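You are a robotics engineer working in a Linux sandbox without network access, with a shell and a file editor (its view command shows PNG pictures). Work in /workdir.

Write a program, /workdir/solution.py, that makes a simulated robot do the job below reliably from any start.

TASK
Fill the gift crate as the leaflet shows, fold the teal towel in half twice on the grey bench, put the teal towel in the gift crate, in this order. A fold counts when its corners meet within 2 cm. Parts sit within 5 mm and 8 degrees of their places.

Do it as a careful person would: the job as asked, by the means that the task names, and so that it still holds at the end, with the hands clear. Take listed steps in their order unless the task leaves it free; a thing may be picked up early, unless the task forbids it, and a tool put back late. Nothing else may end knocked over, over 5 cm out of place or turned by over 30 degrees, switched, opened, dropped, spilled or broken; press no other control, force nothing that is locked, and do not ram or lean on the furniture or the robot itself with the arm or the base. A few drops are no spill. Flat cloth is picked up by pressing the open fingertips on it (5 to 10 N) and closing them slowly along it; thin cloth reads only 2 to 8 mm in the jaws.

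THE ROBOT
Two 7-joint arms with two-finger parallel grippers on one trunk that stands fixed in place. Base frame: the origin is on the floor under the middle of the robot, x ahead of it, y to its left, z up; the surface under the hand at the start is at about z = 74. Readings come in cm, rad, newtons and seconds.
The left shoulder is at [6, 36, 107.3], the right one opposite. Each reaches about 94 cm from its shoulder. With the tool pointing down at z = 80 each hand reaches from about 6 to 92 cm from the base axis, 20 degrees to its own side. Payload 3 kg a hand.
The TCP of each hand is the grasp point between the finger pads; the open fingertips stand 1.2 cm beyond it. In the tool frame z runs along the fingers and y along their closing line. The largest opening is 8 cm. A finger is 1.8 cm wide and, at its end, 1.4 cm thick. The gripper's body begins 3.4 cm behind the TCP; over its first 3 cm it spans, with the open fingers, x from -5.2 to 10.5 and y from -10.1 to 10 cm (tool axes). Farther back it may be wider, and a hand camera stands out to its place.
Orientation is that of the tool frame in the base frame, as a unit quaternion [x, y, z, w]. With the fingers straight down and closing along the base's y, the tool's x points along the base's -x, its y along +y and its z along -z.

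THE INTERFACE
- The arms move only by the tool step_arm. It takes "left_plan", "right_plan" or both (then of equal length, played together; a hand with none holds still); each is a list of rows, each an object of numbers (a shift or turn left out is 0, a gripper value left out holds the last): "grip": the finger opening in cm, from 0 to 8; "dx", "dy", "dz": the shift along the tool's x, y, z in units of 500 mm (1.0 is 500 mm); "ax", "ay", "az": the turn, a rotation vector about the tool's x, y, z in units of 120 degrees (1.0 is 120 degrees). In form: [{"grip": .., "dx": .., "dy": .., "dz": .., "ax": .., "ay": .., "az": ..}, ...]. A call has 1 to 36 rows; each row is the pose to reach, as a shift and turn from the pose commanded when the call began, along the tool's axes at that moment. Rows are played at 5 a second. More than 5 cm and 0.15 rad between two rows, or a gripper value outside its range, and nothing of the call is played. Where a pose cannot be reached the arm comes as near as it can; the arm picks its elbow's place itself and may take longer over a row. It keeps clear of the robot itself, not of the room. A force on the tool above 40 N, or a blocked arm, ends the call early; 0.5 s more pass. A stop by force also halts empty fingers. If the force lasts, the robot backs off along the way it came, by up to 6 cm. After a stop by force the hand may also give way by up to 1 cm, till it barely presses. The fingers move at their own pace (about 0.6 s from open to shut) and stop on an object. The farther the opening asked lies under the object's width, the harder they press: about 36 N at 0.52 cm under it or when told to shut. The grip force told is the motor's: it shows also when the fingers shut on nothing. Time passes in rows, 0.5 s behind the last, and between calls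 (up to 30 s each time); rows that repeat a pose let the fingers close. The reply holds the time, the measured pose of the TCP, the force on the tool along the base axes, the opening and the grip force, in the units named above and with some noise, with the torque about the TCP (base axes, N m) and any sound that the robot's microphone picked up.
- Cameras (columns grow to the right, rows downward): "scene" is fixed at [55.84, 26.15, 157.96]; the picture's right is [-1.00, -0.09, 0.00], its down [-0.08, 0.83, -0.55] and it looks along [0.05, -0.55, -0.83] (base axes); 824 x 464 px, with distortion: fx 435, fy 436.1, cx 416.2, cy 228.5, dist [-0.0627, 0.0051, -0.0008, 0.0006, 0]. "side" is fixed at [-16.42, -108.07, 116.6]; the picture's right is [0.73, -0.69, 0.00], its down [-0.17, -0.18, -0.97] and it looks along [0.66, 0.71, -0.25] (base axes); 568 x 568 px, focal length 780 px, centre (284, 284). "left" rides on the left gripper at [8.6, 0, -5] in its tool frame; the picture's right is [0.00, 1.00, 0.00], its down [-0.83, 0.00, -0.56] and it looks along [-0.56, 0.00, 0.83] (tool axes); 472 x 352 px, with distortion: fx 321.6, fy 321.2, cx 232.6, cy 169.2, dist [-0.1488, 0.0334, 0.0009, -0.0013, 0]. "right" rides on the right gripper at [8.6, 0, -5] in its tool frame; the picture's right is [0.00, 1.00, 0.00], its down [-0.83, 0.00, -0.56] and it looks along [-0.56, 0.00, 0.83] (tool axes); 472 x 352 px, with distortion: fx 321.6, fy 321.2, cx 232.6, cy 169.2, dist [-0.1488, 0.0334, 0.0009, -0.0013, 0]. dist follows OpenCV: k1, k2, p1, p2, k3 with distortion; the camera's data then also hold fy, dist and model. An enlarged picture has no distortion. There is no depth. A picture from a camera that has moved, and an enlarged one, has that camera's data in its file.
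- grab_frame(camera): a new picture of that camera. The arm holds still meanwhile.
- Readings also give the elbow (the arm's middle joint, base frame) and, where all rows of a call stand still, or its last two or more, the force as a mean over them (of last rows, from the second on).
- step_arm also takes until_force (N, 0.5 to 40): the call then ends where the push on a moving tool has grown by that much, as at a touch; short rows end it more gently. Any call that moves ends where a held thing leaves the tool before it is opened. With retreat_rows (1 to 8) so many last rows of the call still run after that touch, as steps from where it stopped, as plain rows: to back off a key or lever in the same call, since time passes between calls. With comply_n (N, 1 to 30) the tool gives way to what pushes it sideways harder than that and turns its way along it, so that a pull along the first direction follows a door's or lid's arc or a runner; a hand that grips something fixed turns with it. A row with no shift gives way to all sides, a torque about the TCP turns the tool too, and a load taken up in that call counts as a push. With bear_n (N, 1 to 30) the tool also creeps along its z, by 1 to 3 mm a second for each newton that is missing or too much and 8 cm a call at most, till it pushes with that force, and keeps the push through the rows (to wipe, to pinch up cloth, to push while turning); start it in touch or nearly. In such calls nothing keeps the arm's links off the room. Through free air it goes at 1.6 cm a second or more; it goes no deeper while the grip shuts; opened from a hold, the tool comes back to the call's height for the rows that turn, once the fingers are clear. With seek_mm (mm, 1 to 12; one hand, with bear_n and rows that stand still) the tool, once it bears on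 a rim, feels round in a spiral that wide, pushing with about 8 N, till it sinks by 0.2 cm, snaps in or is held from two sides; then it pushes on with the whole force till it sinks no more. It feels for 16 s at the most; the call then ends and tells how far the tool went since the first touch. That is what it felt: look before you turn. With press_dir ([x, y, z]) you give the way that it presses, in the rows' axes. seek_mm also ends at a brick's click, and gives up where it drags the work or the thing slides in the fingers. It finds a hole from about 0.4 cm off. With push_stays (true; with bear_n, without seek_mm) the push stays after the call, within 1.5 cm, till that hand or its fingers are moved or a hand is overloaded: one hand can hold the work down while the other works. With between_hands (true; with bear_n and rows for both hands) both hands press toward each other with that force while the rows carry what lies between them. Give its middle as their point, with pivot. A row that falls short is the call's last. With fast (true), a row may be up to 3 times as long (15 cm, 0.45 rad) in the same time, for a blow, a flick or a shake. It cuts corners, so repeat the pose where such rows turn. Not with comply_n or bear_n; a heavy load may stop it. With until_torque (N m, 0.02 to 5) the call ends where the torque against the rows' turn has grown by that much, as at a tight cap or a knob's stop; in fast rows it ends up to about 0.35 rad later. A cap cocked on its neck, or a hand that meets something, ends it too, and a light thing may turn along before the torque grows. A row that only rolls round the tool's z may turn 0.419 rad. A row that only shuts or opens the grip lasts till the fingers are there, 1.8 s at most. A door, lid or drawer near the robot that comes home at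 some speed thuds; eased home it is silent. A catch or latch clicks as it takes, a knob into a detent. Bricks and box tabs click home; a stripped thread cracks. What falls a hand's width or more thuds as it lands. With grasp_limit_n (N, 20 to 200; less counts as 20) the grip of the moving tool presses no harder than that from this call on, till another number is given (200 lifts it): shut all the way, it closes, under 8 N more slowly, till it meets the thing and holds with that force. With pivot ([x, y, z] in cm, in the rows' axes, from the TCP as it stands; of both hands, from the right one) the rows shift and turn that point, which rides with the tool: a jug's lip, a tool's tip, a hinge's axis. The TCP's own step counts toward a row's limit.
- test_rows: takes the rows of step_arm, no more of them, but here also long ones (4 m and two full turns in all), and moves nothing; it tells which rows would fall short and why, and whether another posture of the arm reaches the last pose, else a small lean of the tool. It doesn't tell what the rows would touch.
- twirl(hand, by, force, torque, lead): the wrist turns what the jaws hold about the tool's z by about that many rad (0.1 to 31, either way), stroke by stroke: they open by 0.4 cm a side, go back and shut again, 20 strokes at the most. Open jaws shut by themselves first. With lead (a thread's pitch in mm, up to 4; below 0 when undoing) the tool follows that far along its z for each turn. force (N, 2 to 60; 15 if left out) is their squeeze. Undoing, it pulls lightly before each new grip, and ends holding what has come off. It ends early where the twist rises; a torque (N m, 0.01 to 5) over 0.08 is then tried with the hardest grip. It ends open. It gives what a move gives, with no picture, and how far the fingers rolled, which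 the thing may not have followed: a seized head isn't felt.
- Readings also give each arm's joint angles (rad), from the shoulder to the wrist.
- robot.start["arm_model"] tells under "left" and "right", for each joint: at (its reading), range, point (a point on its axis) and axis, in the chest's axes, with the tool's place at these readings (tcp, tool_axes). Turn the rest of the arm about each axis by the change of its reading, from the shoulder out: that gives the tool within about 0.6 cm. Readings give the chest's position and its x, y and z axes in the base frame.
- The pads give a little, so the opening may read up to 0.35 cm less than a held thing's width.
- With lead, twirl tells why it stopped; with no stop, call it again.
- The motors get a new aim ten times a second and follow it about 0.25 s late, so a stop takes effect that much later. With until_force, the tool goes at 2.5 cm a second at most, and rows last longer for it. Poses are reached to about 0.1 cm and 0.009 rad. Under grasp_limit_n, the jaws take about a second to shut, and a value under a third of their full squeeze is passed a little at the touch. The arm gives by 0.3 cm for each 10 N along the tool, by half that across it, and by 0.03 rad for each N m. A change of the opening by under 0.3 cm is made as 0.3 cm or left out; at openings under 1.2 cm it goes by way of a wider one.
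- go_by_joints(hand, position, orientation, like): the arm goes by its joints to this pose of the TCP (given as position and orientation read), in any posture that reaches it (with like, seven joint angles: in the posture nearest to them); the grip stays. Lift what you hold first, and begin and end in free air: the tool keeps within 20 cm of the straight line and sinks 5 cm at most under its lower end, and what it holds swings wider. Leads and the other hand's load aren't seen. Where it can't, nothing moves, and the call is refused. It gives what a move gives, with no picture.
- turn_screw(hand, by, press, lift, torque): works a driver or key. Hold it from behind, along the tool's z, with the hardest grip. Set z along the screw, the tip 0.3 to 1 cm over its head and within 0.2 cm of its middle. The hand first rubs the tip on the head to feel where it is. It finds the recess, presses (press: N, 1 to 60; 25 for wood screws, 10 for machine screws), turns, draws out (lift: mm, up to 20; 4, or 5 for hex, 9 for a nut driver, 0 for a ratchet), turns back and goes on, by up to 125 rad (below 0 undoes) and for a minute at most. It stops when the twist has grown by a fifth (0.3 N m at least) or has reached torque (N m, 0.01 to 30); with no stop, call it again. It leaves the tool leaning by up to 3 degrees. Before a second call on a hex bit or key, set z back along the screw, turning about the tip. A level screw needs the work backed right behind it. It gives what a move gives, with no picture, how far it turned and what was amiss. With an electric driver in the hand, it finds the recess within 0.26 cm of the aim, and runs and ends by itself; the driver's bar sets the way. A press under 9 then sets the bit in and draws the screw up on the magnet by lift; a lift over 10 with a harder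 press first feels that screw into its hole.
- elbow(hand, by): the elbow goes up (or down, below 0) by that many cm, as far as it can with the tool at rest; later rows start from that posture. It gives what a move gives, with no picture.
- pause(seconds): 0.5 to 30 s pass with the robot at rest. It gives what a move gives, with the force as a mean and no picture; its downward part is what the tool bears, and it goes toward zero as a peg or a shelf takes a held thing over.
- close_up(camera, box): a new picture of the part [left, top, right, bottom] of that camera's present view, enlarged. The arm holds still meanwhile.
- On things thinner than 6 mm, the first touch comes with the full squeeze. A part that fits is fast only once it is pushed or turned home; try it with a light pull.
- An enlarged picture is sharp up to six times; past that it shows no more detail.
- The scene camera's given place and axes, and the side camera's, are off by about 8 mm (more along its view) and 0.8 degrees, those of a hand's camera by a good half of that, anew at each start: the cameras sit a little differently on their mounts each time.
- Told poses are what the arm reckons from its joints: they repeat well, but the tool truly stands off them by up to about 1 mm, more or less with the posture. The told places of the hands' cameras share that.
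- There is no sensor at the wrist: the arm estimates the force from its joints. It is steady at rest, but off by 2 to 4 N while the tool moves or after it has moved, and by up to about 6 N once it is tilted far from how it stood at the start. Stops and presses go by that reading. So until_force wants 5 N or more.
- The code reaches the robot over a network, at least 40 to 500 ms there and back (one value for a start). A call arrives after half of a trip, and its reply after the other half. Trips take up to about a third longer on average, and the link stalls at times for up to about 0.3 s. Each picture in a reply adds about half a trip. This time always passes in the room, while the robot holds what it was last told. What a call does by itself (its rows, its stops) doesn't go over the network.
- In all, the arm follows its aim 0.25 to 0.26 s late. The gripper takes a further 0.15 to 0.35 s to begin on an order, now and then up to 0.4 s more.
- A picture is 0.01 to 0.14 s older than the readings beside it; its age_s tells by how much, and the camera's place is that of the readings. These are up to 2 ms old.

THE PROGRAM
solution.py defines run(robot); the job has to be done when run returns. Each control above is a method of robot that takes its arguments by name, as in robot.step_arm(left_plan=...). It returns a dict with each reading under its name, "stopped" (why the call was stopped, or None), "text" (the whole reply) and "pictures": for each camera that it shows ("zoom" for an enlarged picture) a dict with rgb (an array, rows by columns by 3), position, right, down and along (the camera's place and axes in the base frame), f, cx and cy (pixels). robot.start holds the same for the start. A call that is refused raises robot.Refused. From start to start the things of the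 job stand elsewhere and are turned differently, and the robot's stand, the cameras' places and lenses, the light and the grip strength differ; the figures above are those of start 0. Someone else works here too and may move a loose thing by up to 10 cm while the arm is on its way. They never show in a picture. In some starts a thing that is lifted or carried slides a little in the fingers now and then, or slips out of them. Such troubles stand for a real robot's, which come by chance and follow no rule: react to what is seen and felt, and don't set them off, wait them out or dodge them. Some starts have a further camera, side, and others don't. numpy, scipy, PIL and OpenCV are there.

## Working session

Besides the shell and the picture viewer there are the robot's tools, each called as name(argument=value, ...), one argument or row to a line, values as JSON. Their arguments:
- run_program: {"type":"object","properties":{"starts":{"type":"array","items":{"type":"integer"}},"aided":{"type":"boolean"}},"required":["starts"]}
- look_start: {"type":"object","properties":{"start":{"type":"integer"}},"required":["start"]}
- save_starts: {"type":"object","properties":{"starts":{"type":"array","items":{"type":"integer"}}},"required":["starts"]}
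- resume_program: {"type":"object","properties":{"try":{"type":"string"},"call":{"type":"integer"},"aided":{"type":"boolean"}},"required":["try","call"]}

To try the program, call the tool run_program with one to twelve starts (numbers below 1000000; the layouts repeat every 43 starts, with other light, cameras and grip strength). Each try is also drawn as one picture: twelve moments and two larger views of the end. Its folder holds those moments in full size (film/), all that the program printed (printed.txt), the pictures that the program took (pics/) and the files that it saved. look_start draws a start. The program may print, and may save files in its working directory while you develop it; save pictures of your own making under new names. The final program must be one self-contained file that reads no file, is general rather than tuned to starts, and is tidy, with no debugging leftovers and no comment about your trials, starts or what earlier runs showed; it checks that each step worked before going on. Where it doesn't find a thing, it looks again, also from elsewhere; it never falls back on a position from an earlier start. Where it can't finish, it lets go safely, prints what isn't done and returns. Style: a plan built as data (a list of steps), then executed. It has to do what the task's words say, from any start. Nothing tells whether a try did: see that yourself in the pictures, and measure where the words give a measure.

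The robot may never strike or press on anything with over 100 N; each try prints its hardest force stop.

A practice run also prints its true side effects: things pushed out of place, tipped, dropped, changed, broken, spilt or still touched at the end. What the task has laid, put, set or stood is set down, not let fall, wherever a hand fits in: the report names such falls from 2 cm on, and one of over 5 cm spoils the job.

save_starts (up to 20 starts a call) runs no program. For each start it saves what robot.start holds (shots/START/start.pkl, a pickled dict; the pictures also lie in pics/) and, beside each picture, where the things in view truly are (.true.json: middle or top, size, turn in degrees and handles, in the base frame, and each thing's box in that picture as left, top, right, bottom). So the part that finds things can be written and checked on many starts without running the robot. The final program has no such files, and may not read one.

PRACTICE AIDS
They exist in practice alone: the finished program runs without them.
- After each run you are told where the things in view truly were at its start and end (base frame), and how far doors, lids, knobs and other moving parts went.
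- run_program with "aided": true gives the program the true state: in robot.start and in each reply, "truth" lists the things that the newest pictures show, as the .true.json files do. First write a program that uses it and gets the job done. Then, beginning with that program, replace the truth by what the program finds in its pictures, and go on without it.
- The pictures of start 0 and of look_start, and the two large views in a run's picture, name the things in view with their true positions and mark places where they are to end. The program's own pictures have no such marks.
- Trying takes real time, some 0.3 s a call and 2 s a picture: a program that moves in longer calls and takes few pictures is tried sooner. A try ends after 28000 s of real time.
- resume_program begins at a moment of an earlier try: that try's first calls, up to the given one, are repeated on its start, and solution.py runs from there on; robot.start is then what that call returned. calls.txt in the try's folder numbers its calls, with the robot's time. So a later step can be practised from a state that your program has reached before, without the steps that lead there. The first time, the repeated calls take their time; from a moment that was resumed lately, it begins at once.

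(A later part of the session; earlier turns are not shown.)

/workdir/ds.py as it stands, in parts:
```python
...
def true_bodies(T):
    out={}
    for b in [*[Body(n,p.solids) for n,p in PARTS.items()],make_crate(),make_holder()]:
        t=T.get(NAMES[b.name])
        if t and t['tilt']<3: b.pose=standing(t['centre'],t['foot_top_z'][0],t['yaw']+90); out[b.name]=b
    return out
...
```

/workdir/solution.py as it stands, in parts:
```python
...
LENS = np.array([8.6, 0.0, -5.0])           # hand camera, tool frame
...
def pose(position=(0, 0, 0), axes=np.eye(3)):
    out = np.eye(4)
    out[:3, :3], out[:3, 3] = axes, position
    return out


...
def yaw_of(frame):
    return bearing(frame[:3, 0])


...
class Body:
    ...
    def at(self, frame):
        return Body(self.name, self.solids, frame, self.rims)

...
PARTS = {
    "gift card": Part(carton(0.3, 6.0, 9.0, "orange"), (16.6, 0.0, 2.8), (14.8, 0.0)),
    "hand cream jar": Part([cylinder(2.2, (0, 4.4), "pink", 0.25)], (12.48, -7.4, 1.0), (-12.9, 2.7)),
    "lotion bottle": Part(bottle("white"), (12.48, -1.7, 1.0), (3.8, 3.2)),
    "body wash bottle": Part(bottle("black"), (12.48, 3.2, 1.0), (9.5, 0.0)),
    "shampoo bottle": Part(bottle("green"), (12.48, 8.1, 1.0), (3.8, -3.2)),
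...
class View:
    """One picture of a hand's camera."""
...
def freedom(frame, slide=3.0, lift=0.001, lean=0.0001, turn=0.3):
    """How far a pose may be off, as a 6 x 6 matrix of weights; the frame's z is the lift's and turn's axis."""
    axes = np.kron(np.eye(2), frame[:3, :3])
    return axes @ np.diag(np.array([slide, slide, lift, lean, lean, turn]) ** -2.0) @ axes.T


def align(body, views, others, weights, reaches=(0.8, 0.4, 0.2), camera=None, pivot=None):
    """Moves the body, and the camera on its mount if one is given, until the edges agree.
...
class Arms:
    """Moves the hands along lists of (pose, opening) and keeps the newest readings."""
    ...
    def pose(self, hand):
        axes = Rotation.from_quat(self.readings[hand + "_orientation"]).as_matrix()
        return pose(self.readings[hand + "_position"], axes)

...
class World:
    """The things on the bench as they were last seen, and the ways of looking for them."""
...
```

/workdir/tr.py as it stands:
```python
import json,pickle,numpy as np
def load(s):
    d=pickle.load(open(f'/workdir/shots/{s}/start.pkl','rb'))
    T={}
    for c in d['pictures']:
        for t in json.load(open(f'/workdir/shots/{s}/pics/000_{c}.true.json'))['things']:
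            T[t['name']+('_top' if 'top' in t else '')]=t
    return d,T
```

```bash
cd /workdir && cat src/b_sight.py; cat t_225.py; cat mont.py
```

```text
# ---------------------------------------------------------------- pictures

# Ranges of hue and saturation in the plane (log R/G, log B/G), and of log brightness over the bench's.
PALETTE = {
    "red": ((-18, 8), (0.36, 2.5), (-3, 1)),
    "pink": ((14, 46), (0.17, 0.8), (-3, 1)),
    "purple": ((54, 80), (0.28, 2.0), (-3, 1)),
    "blue": ((130, 162), (0.3, 1.6), (-3, 1)),
    "teal": ((168, 187), (0.33, 1.8), (-3, 1)),
    "green": ((186, 218), (0.17, 2.5), (-3, -0.3)),
    "insert": ((208, 229), (0.19, 0.38), (-3, 0.2)),
    "yellow": ((271, 283), (0.5, 1.3), (-3, 1)),
    "cap": ((283, 293), (0.24, 0.5), (-3, 1)),
    "wood": ((299, 309), (0.24, 0.75), (-3, 1)),
    "orange": ((308, 328), (0.48, 1.3), (-3, 1)),
    "white": ((0, 360), (0, 0.07), (-0.5, 1)),
    "black": ((0, 360), (0, 0.12), (-4, -0.95)),
    "holder": ((0, 360), (0, 0.12), (-0.8, -0.2)),
    "bench": ((0, 360), (0, 0.07), (-0.5, 0.1)),
    "hand": ((0, 360), (0, 0.15), (-4, 1)),
}
MOUNT_ERROR = np.array([0.5, 0.5, 0.5, 0.009, 0.009, 0.009])
THIN = 3                                    # region maps take every third pixel


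def tint_of(rgb):
    """Log R/G, log B/G, log brightness, and whether the pixel is burnt out."""
    red, green, blue = np.moveaxis(np.log(rgb + 4), -1, 0)
    return np.stack([red - green, blue - green, np.log(rgb.mean(-1) + 4), rgb.max(-1) > 249], -1)


def likeness(tint, colour, by_brightness=True):
    """How well the tints fit the colour, from 0 to 1."""
    hues, (dull, vivid), levels = PALETTE[colour]
    u, v, level, burnt = np.moveaxis(tint, -1, 0)
    saturation = np.hypot(u, v)
    hue = np.abs(wrap(np.degrees(np.arctan2(v, u)) - np.mean(hues))) - np.ptp(hues) / 2 - 5 * burnt
    miss = (np.radians(np.maximum(hue, 0)) * saturation / 0.02) ** 2
    miss += ((saturation - np.clip(saturation, dull * (1 - 0.6 * burnt), vivid)) / 0.03) ** 2
    miss += ((level - np.clip(level, *levels)) / 0.25 * by_brightness) ** 2
    return np.maximum(1 / (1 + miss ** 2), 0.38 * burnt * (saturation < 0.1))


def likeness_each(tint, colours, by_brightness=True):
    out = np.zeros(tint.shape[:-1])
    for colour in np.unique(colours):
        out[colours == colour] = likeness(tint[colours == colour], colour, by_brightness)
    return out


def typical_tint(colour):
    hues, saturations, _ = PALETTE[colour]
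    return np.r_[heading(np.mean(hues)) * 1.3 * saturations[0], 0, 0]


class Camera:
    """What is learnt of a hand's camera: how it sits on its mount, and the tint of the grey bench."""

    def __init__(self):
        self.mount, self.grey, self.calibrated = np.zeros(6), None, False


class View:
    """One picture of a hand's camera."""

    def __init__(self, picture, camera, tool, opening):
        self.picture, self.camera, self.tool = picture, camera, tool
        self.fingers = make_hand(opening, tool, slack=0.25)
        self.rgb = cv2.GaussianBlur(picture["rgb"].astype(np.float32), (0, 0), 0.7)
        self.size = np.array(self.rgb.shape[1::-1])
        self.focal = np.array([picture["f"], picture.get("fy", picture["f"])])
        self.centre = np.array([picture["cx"], picture["cy"]])
        self.dist = np.array(picture.get("dist", np.zeros(5)), float)
        self.grid = np.stack(np.meshgrid(*(np.arange(1, n, THIN) for n in self.size)), -1)
        tint = tint_of(cv2.blur(self.rgb, (2, 2))[1::THIN, 1::THIN])
        if camera.grey is None:
            neutral = (np.abs(tint[..., :2]).max(-1) < 0.15) & (tint[..., 2] > np.median(tint[..., 2]) - 0.3)
            camera.grey = np.median(tint[neutral], axis=0) * (1, 1, 1, 0)
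        self.tint = tint - camera.grey

    @property
    def position(self):
        return self.picture["position"] + self.tool[:3, :3] @ self.camera.mount[:3]

    @property
    def axes(self):
        told = np.column_stack([self.picture[key] for key in ("right", "down", "along")])
        return spin(self.tool[:3, :3] @ self.camera.mount[3:]) @ told

    def project(self, points):
        points = np.asarray(points) + np.float32(0)
        local = (points - self.position.astype(points.dtype)) @ self.axes.astype(points.dtype)
        x, y = np.moveaxis(local[..., :2] / np.maximum(local[..., 2:], 1e-3), -1, 0)
        k1, k2, p1, p2, k3 = self.dist.tolist()
        r = np.minimum(x * x + y * y, 2.0)
        radial = 1 + r * (k1 + r * (k2 + r * k3))
        bent = np.stack([x * radial + 2 * p1 * x * y + p2 * (r + 2 * x * x),
                         y * radial + 2 * p2 * x * y + p1 * (r + 2 * y * y)], -1)
        return bent * self.focal + self.centre

    def rays(self, pixels):
        flat = ((np.asarray(pixels, float) - self.centre) / self.focal).reshape(-1, 1, 2)
        straight = cv2.undistortPoints(flat, np.eye(3), self.dist)[:, 0]
        return unit(np.column_stack([straight, np.ones(len(straight))]) @ self.axes.T)

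    def on_level(self, pixels, z):
        rays = self.rays(pixels)
        return self.position + rays * ((z - self.position[2]) / np.minimum(rays[:, 2], -1e-3))[:, None]

    def holds(self, pixels, border=2.0):
        return ((pixels > border) & (pixels < self.size - 1 - border)).all(-1)

    def colours_at(self, pixels):
        where = np.clip(pixels, -5, 5000).astype(np.float32)
        return cv2.remap(self.rgb, where, None, cv2.INTER_LINEAR, borderMode=cv2.BORDER_REPLICATE)

    def cast(self, bodies, rays):
        return cast([*bodies, self.fingers], self.position, rays)


# ---------------------------------------------------------------- fitting shapes to edges

def edge_points(solid, eye):
    """Points on the solid's rims and outlines, with their directions and the two faces that meet there."""
    step = max(0.2, length(eye - solid.centre) / 70)
    points, directions, faces = [], [], []

    def line(middle, axis, face, other_face):
        half = solid.half[axis] - 0.2
        for s in np.linspace(-half, half, int(2 * half / step) + 1) if half > 0 else ():
            points.append(middle + np.eye(3)[axis] * s)
            directions.append(np.eye(3)[axis])
            faces.append((face, other_face))

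    ends = (-1, 1) if solid.half[2] else (1,)
    if solid.round:
        radius, way = solid.half[0], eye - solid.centre
        for end, angle in product(ends, np.linspace(0, 360, int(6.3 * radius / step) + 8, endpoint=False)):
            out = np.append(heading(angle), 0)
            points.append(out * radius + UP * end * solid.half[2])
            directions.append(np.cross(UP, out))
            faces.append((out, UP * end))
        for side in (-1, 1) if length(way[:2]) > 1.1 * radius else ():
            out = np.append(heading(bearing(way) + side * np.degrees(np.arccos(radius / length(way[:2])))), 0)
            line(out * radius, 2, out, np.zeros(3))
    else:
        for (axis, a, b), side, end in product(((0, 1, 2), (1, 0, 2), (2, 0, 1)), (-1, 1), ends):
            face, other_face = np.eye(3)[a] * side, np.eye(3)[b] * end
            line((face + other_face) * solid.half, axis, face, other_face)
    return np.array(points) + solid.centre, np.array(directions), np.array(faces)


def visible_edges(view, body, others):
    """Where the body's colours border on something else: points, outward normals and both colours."""
    eye, solids = apply(invert(body.pose), view.position), body.solids + body.rims
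    sets = [edge_points(solid, eye) for solid in solids]
    points, directions, faces = (np.concatenate(column) for column in zip(*sets))
    source = np.repeat(np.arange(len(solids)), [len(found[0]) for found in sets])
    normals = unit(np.cross(directions, points - eye))
    facing = np.einsum("nfk,nk->nf", faces, normals)
    normals *= np.where(facing.sum(1) < 0, -1, 1)[:, None]
    rounding = np.array([s.bevel for s in solids])[source] * (np.abs(facing).sum(1) - 1)
    own = np.array([s.colour for s in solids])[source]
    points, normals = apply(body.pose, points), normals @ body.pose[:3, :3].T
    keep = view.holds(view.project(points), 4)
    points, normals, rounding, own, source = (x[keep] for x in (points, normals, rounding, own, source))
    if not keep.any():
        return points, normals, own, own
    distance = np.linalg.norm(points - view.position, axis=1)
    rays = [unit(points + normals * (distance * pixels / view.focal[0])[:, None] - view.position)
            for pixels in (-0.5, 0.5, 4.0)]
    depth, colour, owner = (found.reshape(3, -1) for found in view.cast([body, *others], np.vstack(rays)))
    clear = (owner[0] == 0) & (depth[1:] > distance - 0.8).all(0)
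    border = (colour[0] == own) & (colour[1] != own) & (colour[2] != own)
    keep = clear & np.where(source < len(body.solids), border, (colour == own).all(0))
    return (points - normals * rounding[:, None])[keep], normals[keep], own[keep], colour[1][keep]


def match_edges(view, body, others, reach):
    """Looks up to reach cm across each expected edge: points, pixels per cm, misses in pixels, weights."""
    points, normals, own, beyond = visible_edges(view, body, others)
    if not len(points):
        return points, points, np.zeros(0), np.zeros(0)
    pixels = view.project(points)
    slopes = np.stack([view.project(points + axis * 0.01) - pixels for axis in np.eye(3)], -1) / 0.01
    across = unit(np.linalg.solve(slopes @ slopes.transpose(0, 2, 1), slopes @ normals[..., None])[..., 0])
    slopes = np.einsum("np,npk->nk", across, slopes)
    span = int(np.clip(reach * np.median(np.linalg.norm(slopes, axis=1)), 3, 40))
    steps = np.arange(-span - 3, span + 4)
    rgb = view.colours_at(pixels[:, None] + across[:, None] * steps[:, None])
    mine = likeness_each(tint_of(rgb) - view.camera.grey, own, False)
    names, which = np.unique(beyond, return_inverse=True)
    distinct = 1 - likeness_each(np.array([typical_tint(name) for name in names])[which], own, False)
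    contrast = np.linalg.norm(rgb[:, 4:-2] - rgb[:, 2:-4], axis=-1)
    peak = np.pad((contrast[:, 1:-1] >= contrast[:, :-2]) & (contrast[:, 1:-1] > contrast[:, 2:]), ((0, 0), (1, 1)))
    strength = np.tanh(contrast / (rgb[:, :-6] + rgb[:, 6:] + 20).mean(-1) * 5)
    inside = np.maximum(mine[:, :-6], mine[:, 1:-5])
    outside = np.minimum(mine[:, 6:], mine[:, 5:-1]) * distinct[:, None]
    score = peak * strength * (0.05 + inside) * (1.05 - outside)
    best = (score * np.exp(-0.7 * (steps[3:-3] / span) ** 2)).argmax(1).clip(1, 2 * span - 1)
    rows = np.arange(len(best))
    before, at, after = (contrast[rows, best + k] for k in (-1, 0, 1))
    misses = best - span + np.clip((after - before) / np.maximum(2 * (2 * at - before - after), 1e-6), -0.5, 0.5)
    return points, slopes, misses, np.minimum(score[rows, best], 1)


def freedom(frame, slide=3.0, lift=0.001, lean=0.0001, turn=0.3):
    """How far a pose may be off, as a 6 x 6 matrix of weights; the frame's z is the lift's and turn's axis."""
    axes = np.kron(np.eye(2), frame[:3, :3])
    return axes @ np.diag(np.array([slide, slide, lift, lean, lean, turn]) ** -2.0) @ axes.T


def align(body, views, others, weights, reaches=(0.8, 0.4, 0.2), camera=None, pivot=None):
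    """Moves the body, and the camera on its mount if one is given, until the edges agree.

    Returns the share of the expected edges that were found in place.
    """
    size, start = 12 if camera else 6, body.pose
    pivot = body.middle if pivot is None else pivot
    prior, moved, share = np.zeros((size, size)), np.zeros(size), 0.0
    prior[:6, :6] = weights
    if camera:
        prior[6:, 6:], moved[6:] = np.diag(MOUNT_ERROR ** -2.0), camera.mount
    for reach in reaches:
        rows, misses, trust, scales = [], [], [], []
        for view in views:
            points, slopes, miss, weight = match_edges(view, body, others, reach)
            row = [slopes, np.cross(points - pivot - moved[:3], slopes)]
            if camera:
                axes = view.tool[:3, :3] * (view.camera is camera)
                row += [-slopes @ axes, -np.cross(points - view.position, slopes) @ axes]
            rows.append(np.hstack(row))
            misses.append(miss)
            trust.append(weight)
            scales.append(np.linalg.norm(slopes, axis=1))
        rows, misses, trust, scales = (np.concatenate(column) for column in (rows, misses, trust, scales))
        if len(rows) < 8:
            return 0.0
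        step, noise = np.zeros(size), 0.6 + 0.02 * scales
        for width in np.geomspace(reach, 0.04, 6):
            left = (misses - rows @ step) / (noise + width * scales)
            weight = trust / (1 + left ** 2) ** 2 / (3 * noise) ** 2
            step = np.linalg.solve(prior + rows.T @ (rows * weight[:, None]),
                                   rows.T @ (misses * weight) - prior @ moved)
        moved += step
        body.pose = pose(pivot + moved[:3], spin(moved[3:6])) @ pose(-pivot) @ start
        if camera:
            camera.mount = moved[6:].copy()
        share = float(np.mean((trust > 0.15) & (np.abs(misses - rows @ step) < 1.0 + 0.07 * scales)))
    return share


# ---------------------------------------------------------------- searching by colour

class Evidence:
    """Says how well poses of one body explain the colours that the other bodies leave unexplained."""

    def __init__(self, view, body, others):
        self.view = view
        self.points, self.normals, self.areas, colours = skin_of(body.name)
        self.colours, self.layer = np.unique(colours, return_inverse=True)
        self.rays = view.rays(view.grid.reshape(-1, 2))
        depth, expected, _ = (found.reshape(view.grid.shape[:2]) for found in view.cast(others, self.rays))
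        explained = likeness_each(view.tint, expected)
        self.maps = np.array([likeness(view.tint, colour) * (1.6 - explained) - 0.6 for colour in self.colours])
        self.depth = cv2.erode(depth.astype(np.float32), np.ones((2, 2)))

    def seeds(self, count, chance, in_range):
        """Rays through unexplained pixels, each with a point of the body that has this colour."""
        telling = ~np.isin(self.colours, ("white", "black"))
        weight = np.maximum(self.maps - 0.3, 0).reshape(len(self.colours), -1) * telling[:, None]
        weight = (weight * in_range(self.view.position, self.rays)).ravel().astype(float)
        if weight.sum() < 1.5:
            return np.zeros((0, 3)), np.zeros((0, 3))
        layer, pixel = np.divmod(chance.choice(len(weight), count, p=weight / weight.sum()), len(self.rays))
        spots = np.zeros((count, 3))
        for k in np.unique(layer):
            spots[layer == k] = chance.choice(self.points[self.layer == k], np.sum(layer == k))
        return self.rays[pixel], spots

    def score(self, axes, places):
        """For each pose the evidence that it covers, and the part of the picture that shows it."""
        turned = axes.transpose(0, 2, 1).astype(np.float32)
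        points = self.points.astype(np.float32) @ turned + places[:, None].astype(np.float32)
        eyes = np.einsum("mji,mj->mi", axes, self.view.position - places)
        facing = np.maximum(eyes @ self.normals.T - (self.points * self.normals).sum(1), 0)
        distance = np.sqrt((eyes ** 2).sum(1)[:, None] - 2 * eyes @ self.points.T + (self.points ** 2).sum(1))
        pixels = self.view.project(points)
        column, row = np.moveaxis(np.clip((pixels + 0.5) / THIN, 0, self.view.size // THIN - 1).astype(int), -1, 0)
        shown = self.view.holds(pixels) & (distance < self.depth[row, column] + 0.3)
        cover = shown * self.areas * facing / distance ** 3
        return (cover * self.maps[self.layer, row, column]).sum(1), cover.sum(1)


def agreement(body, views, others):
    """How well the colours bear the body's pose out, from -0.6 to 1, and how much of it the pictures show."""
    scores = [Evidence(view, body, others).score(body.pose[None, :3, :3], body.pose[None, :3, 3]) for view in views]
    evidence, cover = np.sum(scores, axis=0)[:, 0]
    return evidence / max(cover, 1e-6), cover


def climb(rate, axes, places, free, chance):
    """Lets the best of many poses improve by ever smaller chance steps; upright ones stay upright."""
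    scores = rate(axes, places)
    for keep, shift in ((48, 0.9), (36, 0.7), (24, 0.5), (16, 0.4), (12, 0.3), (8, 0.2), (6, 0.15), (6, 0.1)):
        order = np.argsort(-scores)
        order = np.r_[order[free[order]][:keep // 2], order[~free[order]][:keep // 2]]
        brood = 360 // len(order)
        parents = np.repeat(order, brood)
        steps = chance.normal(size=(len(parents), 6)) * shift * chance.uniform(0.2, 1.3, (len(parents), 1))
        steps[::brood] = 0
        steps[~free[parents], 2:5] = 0
        axes = Rotation.from_rotvec(steps[:, 3:] * 0.3).as_matrix() @ axes[parents]
        places, free = places[parents] + steps[:, :3], free[parents]
        scores = rate(axes, places)
        best = scores.reshape(-1, brood).argmax(1) + np.arange(len(order)) * brood
        axes, places, free, scores = axes[best], places[best], free[best], scores[best]
    return axes, places, free, scores


def search(body, views, others, in_range, levels, tumbled):
    """The poses that fit the pictures' colours best: upright on one of the levels and, if tumbled, any."""
    chance, lift = np.random.default_rng(0), UP * body.height / 2
    evidence = [Evidence(view, body, others) for view in views]
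    axes, middles, free = [], [], []
    for item in evidence:
        rays, spots = item.seeds((2400 if tumbled else 900) // len(views), chance, in_range)
        if len(rays):
            loose = chance.random(len(rays)) < 0.75 * tumbled
            turns = Rotation.from_rotvec(UP * chance.uniform(0, 2 * np.pi, (len(rays), 1))).as_matrix()
            turns[loose] = Rotation.from_quat(chance.normal(size=(len(rays), 4))).as_matrix()[loose]
            z = np.where(loose, 9.0 * chance.random(len(rays)) ** 1.5, chance.choice(levels, len(rays)) + spots[:, 2])
            hits = item.view.position + rays * ((BENCH_Z + z - item.view.position[2]) / rays[:, 2])[:, None]
            axes.append(turns)
            middles.append(hits - np.einsum("mij,mj->mi", turns, spots - lift))
            free.append(loose)
    if not axes:
        return []
    nearness = [(view.position[2] - BENCH_Z - 4) ** 2 for view in views]

    def rate(turns, centres):
        lowest = centres[:, 2] + (turns[:, 2] @ (evidence[0].points - lift).T).min(1)
        places = centres - turns @ lift
        total = sum(item.score(turns, places)[0] * weight for item, weight in zip(evidence, nearness))
        return total - 20 * np.maximum(BENCH_Z - 0.1 - lowest, 0)

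    axes, middles, free, scores = climb(rate, np.vstack(axes), np.vstack(middles), np.concatenate(free), chance)
    return [(pose(middles[k] - axes[k] @ lift, axes[k]), scores[k]) for k in np.argsort(-scores) if scores[k] > 0]


def surface_colours(part, feet, normals, heights, views, others):
    """Log colours along upright lines on the part, one line for each view that shows it; NaN where hidden."""
    points, lines = apply(part.pose, feet[:, None] + UP * heights[:, None]), []
    for view in views:
        rays, pixels = unit(points - view.position), view.project(points)
        facing = -np.einsum("nmk,nk->nm", rays, normals @ part.pose[:3, :3].T)
        shown = view.cast([part, *others], rays.reshape(-1, 3))[2].reshape(facing.shape) == 0
        shown &= view.holds(pixels) & (facing > 0.25)
        lines.append(np.where(shown[..., None], np.log(view.colours_at(pixels) + 4), np.nan))
    return np.array(lines)


def upturn(part, views, others):
    """The turn about the part's x that brings its paler cap, or its print, to the top of its frame."""
    heights = np.linspace(0.35, part.height - 0.35, round(part.height / 0.08))
    if part.round:
        normals = np.array([np.append(heading(a), 0) for a in range(0, 360, 10)])
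        weakest = surface_colours(part, normals * part.half[0], normals, heights, views, others).min(-1)
        seam, steps = np.abs(heights - part.height + SEAM[part.name]).argmin(), []
        for lines in (weakest, weakest[..., ::-1]):
            rises = [3 * (lines[..., k + 2] - lines[..., k - 2]) - (lines[..., k + 6] - lines[..., k - 6])
                     for k in range(seam - 2, seam + 3)]
            steps.append(max(np.nansum(rise) / (np.isfinite(rise).sum() + 4) for rise in rises))
        return 180 * (steps[1] > max(steps[0], 0.06))
    across = np.arange(0.35 - part.half[1], part.half[1] - 0.3, 0.08)
    feet = np.array([(side * part.half[0], y, 0) for side, y in product((-1, 1), across)])
    level = surface_colours(part, feet, np.sign(feet) * (1, 0, 0), heights, views, others).mean(-1)
    level = level.reshape(-1, len(across), len(heights))
    edges = np.hypot(level[:, 4:, 2:-2] - level[:, :-4, 2:-2], level[:, 2:-2, 4:] - level[:, 2:-2, :-4])
    shown = minimum_filter(np.isfinite(edges), (1, 11, 11))
    ink, shown = np.where(shown, np.clip(edges - 0.03, 0, 0.3), 0).sum(0), shown.sum(0)
    ink /= ink.sum() / (shown.sum() + 1) + 0.01

    def doubt(turn):
        """The lowest third of the face is blank, and a carton rather stands on its foot than on its head."""
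        marks, cells = (np.array_split(np.rot90(x, -turn // 90), 3, axis=1)[0].sum() for x in (ink, shown))
        return (marks + 40) / (cells + 100) - 0.12 * part.turned(about("x", turn))[2, 2] - 0.03 * (turn == 0)

    return min((0, 90, 180, 270), key=doubt)


import json,numpy as np,cv2
from solution import *
from tr import load
from ds import true_bodies, draw
np.set_printoptions(suppress=True,precision=2,linewidth=170)
st,T=load(10); B=true_bodies(T)
class R: start=st
w=World(Arms(R)); w.packer='right'
cam=w.cameras['right']
def view(n):
    d=json.load(open(f'runs/074_start225/pics/{n}_right.json')); d={k:np.array(v) if isinstance(v,list) else v for k,v in d.items()}
    d['rgb']=cv2.imread(f'runs/074_start225/pics/{n}_right.png')[...,::-1]
    A=np.column_stack([d['right'],d['down'],d['along']]); C=np.column_stack([(0,1,0),(-.83,0,-.56),(-.56,0,.83)])
    ax=Rotation.from_matrix(A@np.linalg.inv(C)).as_matrix()
    return View(d,cam,pose(d['position']-ax@LENS,ax),7)
E0=[view(n) for n in ('009','012','014','017','019')]
w.crate.pose=B['gift crate'].pose
print(align(w.crate,E0,[],freedom(w.crate.pose),(2,1,.5,.25,.25),cam),cam.mount,w.crate.pose[:3,3],yaw_of(w.crate.pose))
a,b='shampoo bottle','hand cream jar'
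sa,sb=np.array(PARTS[a].stock),np.array(PARTS[b].stock); ax=about('z',bearing((B[a].pose-B[b].pose)[:2,3])-bearing(sa-sb)); w.holder.pose=pose(np.r_[B[a].pose[:2,3],74]-ax@np.r_[sa,0],ax)
for i,nm in enumerate(PARTS):
    w.parts[nm].pose=w.seat(w.parts[nm]) if i<5 else B[nm].pose
    if i<5: w.packed.add(nm)
V=[view(n) for n in ('135','138','140')]
p=w.parts['nail brush carton']; print(p.pose)
w.follow_crate(V); w.find_holder(V)
print(w.find(p,V,True)); print(p.pose,p.middle,tilt_of(p.pose)); print('holder frame',apply(invert(w.holder.pose),p.middle),'bench',apply(invert(w.bench()),p.middle), (invert(w.bench())@p.pose)[:3,:3])
rl=Relief(w,p); mv=plan_move(w,rl,p); print(mv)
for s in resting_places(w,rl,p): print(len(s.frames), s.costs.min())
here=Station(np.array(like_poses(p,p.pose)),0.0,PICK_PLAY)
print('pick only',cheapest_move(w,rl,p,grips_of(p.name),[here]))
cv2.imwrite('v/a.png',np.hstack([draw(v,w.bodies(),0,1) for v in V]))
print('--- review')
before={n:q.pose.copy() for n,q in w.parts.items()}
p.pose=B[p.name].pose
w.review(V,p)
for n,q in w.parts.items():
    if np.abs(q.pose-before[n]).max()>.1: print(n,q.middle,tilt_of(q.pose))
print(w.holder.pose)
for flip in (0,90,180,270):
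    p.pose=before[p.name]; p.pose=p.turned(about('x',flip)); rl=Relief(w,p); mv=plan_move(w,rl,p); print(flip,mv.cost,mv.direct)
import sys,cv2,numpy as np
def mont(ims,cols,out,scale=1.0,labels=None):
    ims=[cv2.resize(i,None,fx=scale,fy=scale,interpolation=cv2.INTER_AREA if scale<1 else cv2.INTER_CUBIC) for i in ims]
    h=max(i.shape[0] for i in ims);w=max(i.shape[1] for i in ims)
    rows=(len(ims)+cols-1)//cols
    M=np.zeros((rows*h,cols*w,3),np.uint8)
    for k,i in enumerate(ims):
        if i.ndim==2:i=cv2.cvtColor(i,cv2.COLOR_GRAY2BGR)
        i=i.copy()
        if labels: cv2.putText(i,str(labels[k]),(4,16),0,0.5,(0,255,255),1)
        M[k//cols*h:k//cols*h+i.shape[0],k%cols*w:k%cols*w+i.shape[1]]=i
    cv2.imwrite(out,M)
if __name__=='__main__':
    out,cols,scale=sys.argv[1],int(sys.argv[2]),float(sys.argv[3])
    fs=sys.argv[4:]
    mont([cv2.imread(f) for f in fs],cols,out,scale,[f[-30:] for f in fs])
```

```bash
cd /workdir && P=runs/076_start240/pics; python mont.py v/a.png 3 1 $P/010_right.png $P/023_right.png $P/026_right.png $P/035_right.png $P/039_right.png $P/041_right.png $P/044_right.png $P/046_right.png $P/048_right.png
```

```text
(no output)
```

View /workdir/v/a.png

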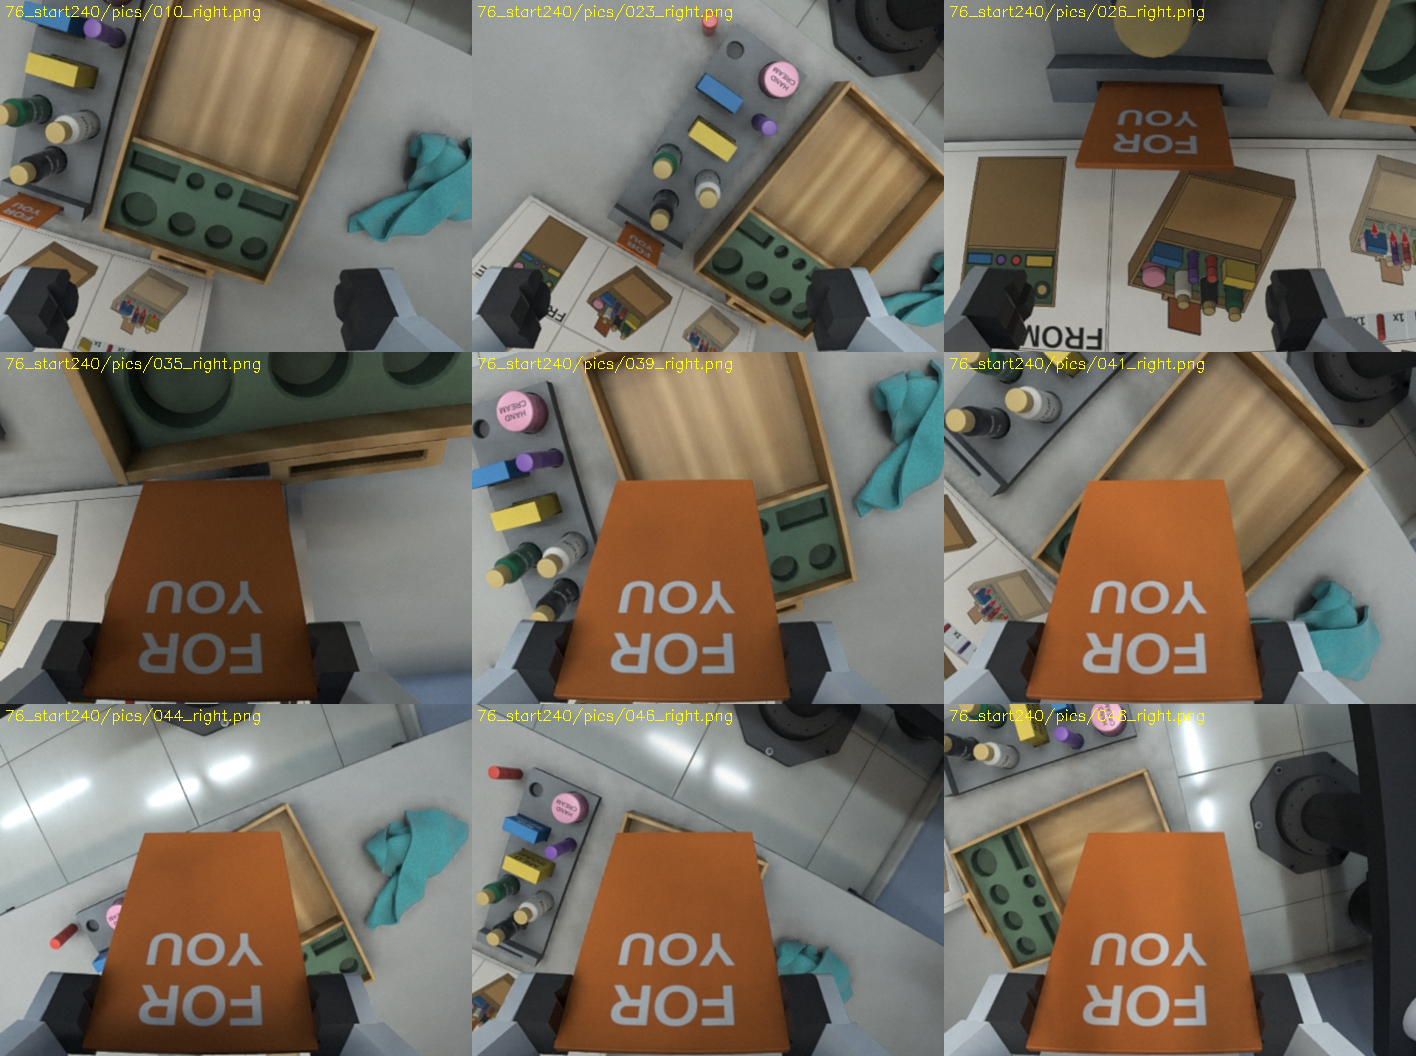

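```bash
cd /workdir && cat src/c_arms.py; sed -n 1,304p src/a_core.py | grep -n "PARTS" -A28 | sed -n 1,90p
```

```text
# ---------------------------------------------------------------- the arms

ROW_SHIFT, ROW_TURN, MOST_ROWS = 4.0, 0.13, 36
WRIST_MIDDLE, WRIST_RANGE = {"left": -45.0, "right": 45.0}, 160.0
UPPER_ARM, FOREARM, TRUNK = 32.66, 39.28, 14.5
HAND_POINTS = np.array([(0, 0, -24), (0, 0, -19), (0, 0, -13), (0, -6, -7), (0, 6, -7), (6.5, 0, -7.5)])
SAFE_Z = BENCH_Z + 17.0                     # an empty hand clears everything from here up


def azimuth(hand, position):
    return bearing(np.asarray(position)[:2] - SHOULDER[hand][:2])


def twist(hand, tools):
    """The yaw of the tool poses, counted from the direction in which the arm reaches."""
    way, axes = tools[..., :2, 3] - SHOULDER[hand][:2], tools[..., :3, :3] @ FINGERS_DOWN
    yaw = np.arctan2(axes[..., 1, 0] - axes[..., 0, 1], axes[..., 0, 0] + axes[..., 1, 1])
    return wrap(np.degrees(yaw - np.arctan2(way[..., 1], way[..., 0])) - WRIST_MIDDLE[hand]) + WRIST_MIDDLE[hand]


def wrist(hand, tools):
    """Where the wrist is for the tool poses: it stands off the tool's axis toward the shoulder."""
    fingers = tools[..., :3, 2]
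    flange = tools[..., :3, 3] - 20.7 * fingers
    way = flange - SHOULDER[hand]
    return flange - 8.8 * unit(way - (way * fingers).sum(-1, keepdims=True) * fingers)


def spare_reach(hand, tools):
    """How much farther the arm could stretch or bend at the tool poses; below 0 it cannot get there.

    A wrist that is nearly straight cannot lean the hand sideways without rolling over.
    """
    way, fingers = wrist(hand, tools) - SHOULDER[hand], tools[..., :3, 2]
    span, level = np.linalg.norm(way, axis=-1), way[..., :2]
    forearm = np.arctan2(-way[..., 2], np.linalg.norm(level, axis=-1)) + np.arccos(
        np.minimum((span ** 2 + FOREARM ** 2 - UPPER_ARM ** 2) / (2 * span * FOREARM), 1))
    bend = np.degrees(np.arctan2(-fingers[..., 2], (fingers[..., :2] * unit(level)).sum(-1)) - forearm)
    sideways = np.degrees(np.abs((fingers[..., 1::-1] * (1, -1) * unit(level)).sum(-1)))
    past = np.clip(-unit(level) @ SHOULDER[hand][:2], 0, np.linalg.norm(level, axis=-1))[..., None] * unit(level)
    spare = np.min([UPPER_ARM + FOREARM - span, span - 19.0, (bend - 0.6 * sideways + 6) / 3,
                    np.linalg.norm(SHOULDER[hand][:2] + past, axis=-1) - TRUNK], axis=0)
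    return np.where(np.abs(twist(hand, tools) - WRIST_MIDDLE[hand]) < WRIST_RANGE, spare, -10.0)


def skeleton(hand, tools):
    """Points along the forearm, the wrist and the hand at the tool poses, with the elbow at its highest."""
    joint = wrist(hand, tools)
    span = np.linalg.norm(joint - SHOULDER[hand], axis=-1, keepdims=True)
    way = (joint - SHOULDER[hand]) / span
    along = np.minimum((span ** 2 + UPPER_ARM ** 2 - FOREARM ** 2) / (2 * span), UPPER_ARM)
    elbow = SHOULDER[hand] + along * way + np.sqrt(UPPER_ARM ** 2 - along ** 2) * unit(UP - way[:, 2:] * way)
    forearm = np.linspace(elbow, joint, 7, axis=1)
    return np.concatenate([forearm, apply_each(tools, HAND_POINTS)], axis=1)


def arm_gaps(tools):
    """How far the arms keep apart, for each pair of the left and the right hand's tool poses."""
    a, b = (skeleton(hand, tools[hand]) for hand in HANDS)
    squares = (a ** 2).sum(-1)[:, :, None, None] + (b ** 2).sum(-1) - 2 * np.tensordot(a, b, (2, 2))
    return np.sqrt(np.maximum(squares.min((1, 3)), 0)) - 10.0


def coordinates(hand, tool):
    """Position, lean as a rotation vector, and yaw on the side that the wrist can turn to."""
    axis = np.cross(-UP, tool[:3, 2])
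    lean = unit(axis) * np.arctan2(length(axis), -tool[2, 2])
    return np.r_[tool[:3, 3], lean, azimuth(hand, tool[:3, 3]) + twist(hand, tool)]


def between(hand, start, goal, count):
    """So many poses on the way to the goal, which is the last."""
    steps = np.linspace(coordinates(hand, start), coordinates(hand, goal), count + 1)[1:]
    return [pose(x[:3], spin(x[3:6]) @ tool_axes(x[6])) for x in steps]


def row_count(hand, start, goal, shift, turn):
    step = coordinates(hand, goal) - coordinates(hand, start)
    swing = np.hypot(length(step[3:6]), np.radians(step[6]))
    return max(1, int(np.ceil(max(length(step[:3]) / shift, swing / turn))))


def viewpoint(hand, target, distance, turn=0.0, steepest=-20):
    """A tool pose from which the hand's camera sees the target, as steeply as the reach allows."""
    frames = []
    for pitch in (*range(steepest, 31, 10), *range(steepest - 10, -41, -10)):
        axes = tool_axes(azimuth(hand, target) + turn, pitch)
        frame = pose(target - axes @ (SIGHT * distance + LENS), axes)
        frames.append(at_height(frame, max(frame[2, 3], SAFE_Z + 3)))
    return max(frames, key=lambda frame: min(spare_reach(hand, frame), 2.5))


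class Arms:
    """Moves the hands along lists of (pose, opening) and keeps the newest readings."""

    def __init__(self, robot):
        self.robot, self.readings = robot, dict(robot.start)

    def call(self, control, **arguments):
        reply = getattr(self.robot, control)(**arguments)
        self.readings.update(reply)
        return reply

    def pose(self, hand):
        axes = Rotation.from_quat(self.readings[hand + "_orientation"]).as_matrix()
        return pose(self.readings[hand + "_position"], axes)

    def width(self, hand):
        return self.readings[hand + "_width"]

    def force(self, hand):
        return np.array(self.readings[hand + "_wrist_force"])

    @staticmethod
    def rows(start, path):
        rows, turn = [], np.zeros(3)
        for frame, opening in path:
            step = invert(start) @ frame
            short = spin_vector(step[:3, :3])
            turn = min(short, short - 2 * np.pi * unit(short), key=lambda vector: length(vector - turn))
            numbers = np.r_[step[:3, 3] / 50, turn / np.radians(120)]
            row = dict(zip(("dx", "dy", "dz", "ax", "ay", "az"), numbers.tolist()))
            if opening is not None:
                row["grip"] = float(np.clip(opening, 0, 8))
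            rows.append(row)
        return rows

    def paths(self, goals, opening=None, shift=ROW_SHIFT, turn=ROW_TURN):
        """Cuts the hands' equally long lists of goals into short rows that run in step."""
        paths = {hand: [] for hand in goals}
        for leg in range(len(next(iter(goals.values())))):
            ends = {hand: (frames[leg - 1] if leg else self.pose(hand), frames[leg]) for hand, frames in goals.items()}
            count = max(row_count(hand, *pair, shift, turn) for hand, pair in ends.items())
            for hand, pair in ends.items():
                paths[hand] += [(frame, opening) for frame in between(hand, *pair, count)]
        return paths

    def play(self, paths, starts=None, **options):
        """Returns None if all rows were played, else why not."""
        starts = starts or {hand: self.pose(hand) for hand in paths}
        for first in range(0, len(next(iter(paths.values()))), MOST_ROWS):
            part = {hand: path[first:first + MOST_ROWS] for hand, path in paths.items()}
            plans = {hand + "_plan": self.rows(starts[hand], path) for hand, path in part.items()}
            reply = self.call("step_arm", **plans, **options)
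            if reply["stopped"] or "out of reach" in reply["text"]:
                return reply["stopped"] or "out of reach"
            starts = {hand: path[-1][0] for hand, path in part.items()}
        return None

    def move(self, hand, *frames, opening=None, shift=ROW_SHIFT, **options):
        return self.play(self.paths({hand: frames}, opening, shift), **options)

    def can_reach(self, goals):
        paths = self.paths(goals, shift=40.0, turn=1.2)
        reply = self.robot.test_rows(**{hand + "_plan": self.rows(self.pose(hand), path)
                                        for hand, path in paths.items()})
        return not any("fall short" in key for key in reply)

    def route(self, hand, goal, z=SAFE_Z, start=None):
        """Up, across and down."""
        start = self.pose(hand) if start is None else start
        rise = [at_height(start, z)] if start[2, 3] < z - 0.5 else []
        over = [at_height(goal, z)] if goal[2, 3] < z - 0.5 else []
        return rise + over + [goal]

    def travel(self, hand, goal, opening=None, z=SAFE_Z):
        """Takes the empty hand to a pose in free air; returns whether it got there."""
        for stuck in (False, True):
            if self.pose(hand)[2, 3] < z - 3:
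                self.move(hand, at_height(self.pose(hand), z))
            if stuck or self.is_wound(hand):
                self.unwind(hand)
            if self.move(hand, *self.route(hand, goal, z), opening=opening) != "out of reach":
                break
        return length(self.pose(hand)[:3, 3] - goal[:3, 3]) < 1.0

    def is_wound(self, hand):
        joints = self.readings[hand + "_joint angles"]
        return abs(joints[2]) > 0.35 or abs(joints[4]) > 1.3

    def unwind(self, hand):
        """Brings an elbow that has swung aside, or a wrist that has rolled over, back to the usual posture."""
        self.raise_elbow(hand)
        tool = self.pose(hand)
        way, turn = azimuth(hand, tool[:3, 3]), np.clip(twist(hand, tool) - WRIST_MIDDLE[hand], -130, 130)
        place = SHOULDER[hand][:2] + np.clip(length((tool[:3, 3] - SHOULDER[hand])[:2]), 40, 70) * heading(way)
        easy = pose((*place, max(tool[2, 3], SAFE_Z + 9)), tool_axes(way + WRIST_MIDDLE[hand] + turn))
        if tool[2, 3] < SAFE_Z + 8:
            self.move(hand, easy)
        with suppress(self.robot.Refused):
            self.call("go_by_joints", hand=hand, position=easy[:3, 3].tolist(),
                      orientation=Rotation.from_matrix(easy[:3, :3]).as_quat().tolist(),
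                      like=[-SIGN[hand] * np.radians(way), 0.0, 0.0, 2.0, 0.0, 1.0,
                            SIGN[hand] * np.radians(WRIST_MIDDLE[hand] + turn)])

    def raise_elbow(self, hand):
        """Lifts an elbow that has swung aside while the hand stays where it is."""
        for _ in range(2):
            aside = heading(azimuth(hand, wrist(hand, self.pose(hand))) + 90)
            if abs((self.readings[hand + "_elbow"] - SHOULDER[hand])[:2] @ aside) > 8:
                with suppress(self.robot.Refused):
                    self.call("elbow", hand=hand, by=10)

    def grip(self, hand, opening):
        self.play({hand: [(self.pose(hand), opening)]})


def other(hand):
    return HANDS[1 - HANDS.index(hand)]


170:PARTS = {
171-    "gift card": Part(carton(0.3, 6.0, 9.0, "orange"), (16.6, 0.0, 2.8), (14.8, 0.0)),
172-    "hand cream jar": Part([cylinder(2.2, (0, 4.4), "pink", 0.25)], (12.48, -7.4, 1.0), (-12.9, 2.7)),
173-    "lotion bottle": Part(bottle("white"), (12.48, -1.7, 1.0), (3.8, 3.2)),
174-    "body wash bottle": Part(bottle("black"), (12.48, 3.2, 1.0), (9.5, 0.0)),
175-    "shampoo bottle": Part(bottle("green"), (12.48, 8.1, 1.0), (3.8, -3.2)),
176-    "nail brush carton": Part(carton(2.0, 5.6, 5.2, "blue"), (6.47, -7.1, 1.0), (-7.1, -2.5)),
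177-    "lip balm": Part([cylinder(0.95, (0, 6.6), "red", 0.15)], (6.47, 1.7, 1.0), (-12.9, -4.0)),
178-    "scent roller": Part([cylinder(0.95, (0, 8.0), "purple", 0.15)], (6.47, -1.9, 1.0), (-7.1, 4.2)),
179-    "soap carton": Part(carton(2.2, 5.8, 6.2, "yellow"), (6.47, 7.0, 1.0), (-1.9, 0.0)),
180-}
181-CARD = "gift card"
182-SEAM = {"hand cream jar": 1.1, "lip balm": 2.05, "scent roller": 2.0}       # below the top
183-CRATE_FLOOR, INSERT_TOP, CRATE_TOP = 0.6, 3.0, 5.0
184-BAY = np.array([[-16.7, -10.5], [3.7, 10.5]])       # the towel's compartment
185-HOLDER_FLOOR, HOLDER_TOP = 0.4, 1.6
186-
187-
188-def pocket(part, xy, z, play, colour):
189-    """The rim of the pocket that takes the part."""
190-    foot = part.solids[0]
191-    return Solid(foot.round, np.array([*xy, z]), (foot.half + play) * (1, 1, 0), colour, 0.0)
192-
193-
194-def make_crate():
195-    walls = (0, CRATE_TOP)
196-    solids = [box((-17.3, 15.9), (-11.1, 11.1), (0, CRATE_FLOOR), "wood"),
197-              box((-17.3, 15.9), (-11.1, -10.5), walls, "wood"),
198-              box((-17.3, 15.9), (10.5, 11.1), walls, "wood"),
--
204:    rims = [pocket(part, part.seat[:2], 2.76, 0.08, "insert") for name, part in PARTS.items() if name != CARD]
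205-    return Body("gift crate", solids, rims=rims)
206-
207-
208-def make_holder():
209-    solids = [box((-15.85, 15.85), (-5.8, 5.8), (0, HOLDER_TOP), "holder"),
210-              box((13.85, 15.85), (-5.8, 5.8), (0, 3.4), "holder")]
211:    rims = [pocket(part, part.stock, HOLDER_TOP, 0.2, "holder") for name, part in PARTS.items() if name != CARD]
212-    return Body("holder", solids, rims=rims)
213-
214-
215-def make_hand(opening, frame=np.eye(4), slack=0.0):
216-    solids = [box((-2.2, 2.2), (-10.1, 10.1), (-5.0, -3.4), "hand"),
217-              box((-3.2, 3.2), (-10.1, 10.1), (-11.0, -5.0), "hand"),
218-              box((-5.7, -3.2), (-2.0, 2.0), (-9.2, -4.6), "hand"),
219-              box((7.2, 11.8), (-1.8, 1.8), (-10.0, -5.2), "hand"),
220-              box((-4.5, 4.5), (-4.5, 4.5), (-20.0, -11.0), "hand")]
221-    for side, (z, thick) in product((-1, 1), (((-0.2, TIP), 1.45), ((-1.5, -0.2), 2.0), ((-3.4, -1.5), 2.8))):
222-        solids.append(box((-0.9, 0.9), (side * opening / 2, side * (opening / 2 + thick)), z, "hand"))
223-    if slack:
224-        solids = [s._replace(half=s.half + slack) for s in solids[5:]]
225-    return Body("hand", solids, frame)
226-
227-
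228-@lru_cache(None)
229-def hand_skin(opening):
230-    """Points on the faces of the hand that can lead a move, in the tool frame."""
231-    points = []
232-    for solid in make_hand(opening).solids:
233-        step = 0.45 if solid.half[0] < 1 else 1.0 if solid.centre[2] > -11 else 1.8
234-        axes = [np.linspace(-h, h, int(np.ceil(2 * h / step)) + 1) for h in solid.half]
235-        grid = np.stack(np.meshgrid(*axes), -1).reshape(-1, 3)
236-        leading = np.isclose(np.abs(grid[:, 0]), solid.half[0]) | np.isclose(grid[:, 2], solid.half[2])
237-        points.append(grid[leading] + solid.centre)
238-    return np.vstack(points)
239-
--
244:    body = make_crate() if name == "gift crate" else Body(name, PARTS[name].solids)
245-    step = 2.2 if name == "gift crate" else 0.33 * (body.half[1] * body.height) ** 0.4
246-    patches = []
247-
248-    def spread(half):
249-        count = max(1, round(2 * half / step))
250-        return (np.arange(count) * 2 + 1 - count) * half / count, 2 * half / count
251-
252-    for solid in body.solids:
253-        (xs, dx), (ys, dy), (zs, dz) = (spread(half) for half in solid.half)
254-        if solid.round:
255-            arcs, arc = spread(np.pi * solid.half[0])
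256-            ring = [np.append(heading(np.degrees(a / solid.half[0])), 0) for a in arcs]
257-            found = [(out * solid.half[0] + UP * z, out, arc * dz) for out, z in product(ring, zs)]
258-            found += [(np.array([x, y, end * solid.half[2]]), UP * end, dx * dy)
259-                      for x, y, end in product(xs, ys, (-1, 1)) if np.hypot(x, y) < solid.half[0]]
260-        else:
261-            found = []
262-            for axis, end in product(range(3), (-1, 1)):
263-                spans = [[end * solid.half[k]] if k == axis else span for k, span in enumerate((xs, ys, zs))]
264-                area = dx * dy * dz / (dx, dy, dz)[axis]
265-                found += [(np.array(point), np.eye(3)[axis] * end, area) for point in product(*spans)]
266-        patches += [(point + solid.centre, normal, area, solid.colour) for point, normal, area in found]
```

```bash
cd /workdir && cat > rw.py <<'EOF'
import json,numpy as np,cv2,glob,re
from solution import *
from tr import load
from ds import true_bodies, draw
np.set_printoptions(suppress=True,precision=2,linewidth=170)
def mk(run,start):
    st,T=load(start%43); B=true_bodies(T)
    class R: start=st
    w=World(Arms(R)); w.packer='right'
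    def view(n,hand='right',opening=7):
        d=json.load(open(f'runs/{run}_start{start}/pics/{n}_{hand}.json')); d={k:np.array(v) if isinstance(v,list) else v for k,v in d.items()}
        d['rgb']=cv2.imread(f'runs/{run}_start{start}/pics/{n}_{hand}.png')[...,::-1]
        A=np.column_stack([d['right'],d['down'],d['along']]); C=np.column_stack([(0,1,0),(-.83,0,-.56),(-.56,0,.83)])
        ax=Rotation.from_matrix(A@np.linalg.inv(C)).as_matrix()
        return View(d,w.cameras[hand],pose(d['position']-ax@LENS,ax),opening)
    return w,B,view
EOF
cat > t_240.py <<'EOF'
from rw import *
w,B,view=mk('076',240); cam=w.cameras['right']
E0=[view(n) for n in ('010','013','015','018','020')]
w.crate.pose=B['gift crate'].pose
print(align(w.crate,E0,[],freedom(w.crate.pose),(2,1,.5,.25,.25),cam),cam.mount,w.crate.pose[:3,3],yaw_of(w.crate.pose))
for n in ('026','035','039','041'):
    v=view(n); print(n,v.tool[:3,3],v.tool[:3,:3].T.ravel())
print(PARTS['gift card'])
for nm in PARTS: w.parts[nm].pose=[b for k,b in B.items() if nm in k][0].pose
p=w.parts['gift card']; print(p.pose)
v=view('035',opening=5)
q=p.at(p.pose)
EOF
python t_240.py
```

```text
0.8890995260663507 [-0.6   0.98  0.4  -0.   -0.    0.  ] [ 68.93 -14.22  74.  ] -2.190789749016941
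026 [ 84.42 -34.49  88.95] [-0.99 -0.03 -0.16 -0.03  1.   -0.    0.16  0.   -0.99]
035 [ 85.69 -14.91  87.71] [-0.99  0.05 -0.16  0.05  1.    0.    0.16 -0.   -0.99]
039 [ 69.43 -14.23 105.95] [-0.92  0.18  0.34  0.19  0.98 -0.   -0.33  0.06 -0.94]
041 [ 69.3  -14.06 105.98] [-0.62 -0.71  0.34 -0.75  0.66  0.   -0.22 -0.25 -0.94]
Part(solids=[Solid(round=False, centre=array([0. , 0. , 4.5]), half=array([0.15, 3.  , 4.5 ]), colour='orange', bevel=0.0)], seat=(16.6, 0.0, 2.8), stock=(14.8, 0.0))
[[  1.    0.    0.   83.9]
 [  0.    1.    0.  -34.5]
 [  0.    0.    1.   74.4]
 [  0.    0.    0.    1. ]]
```

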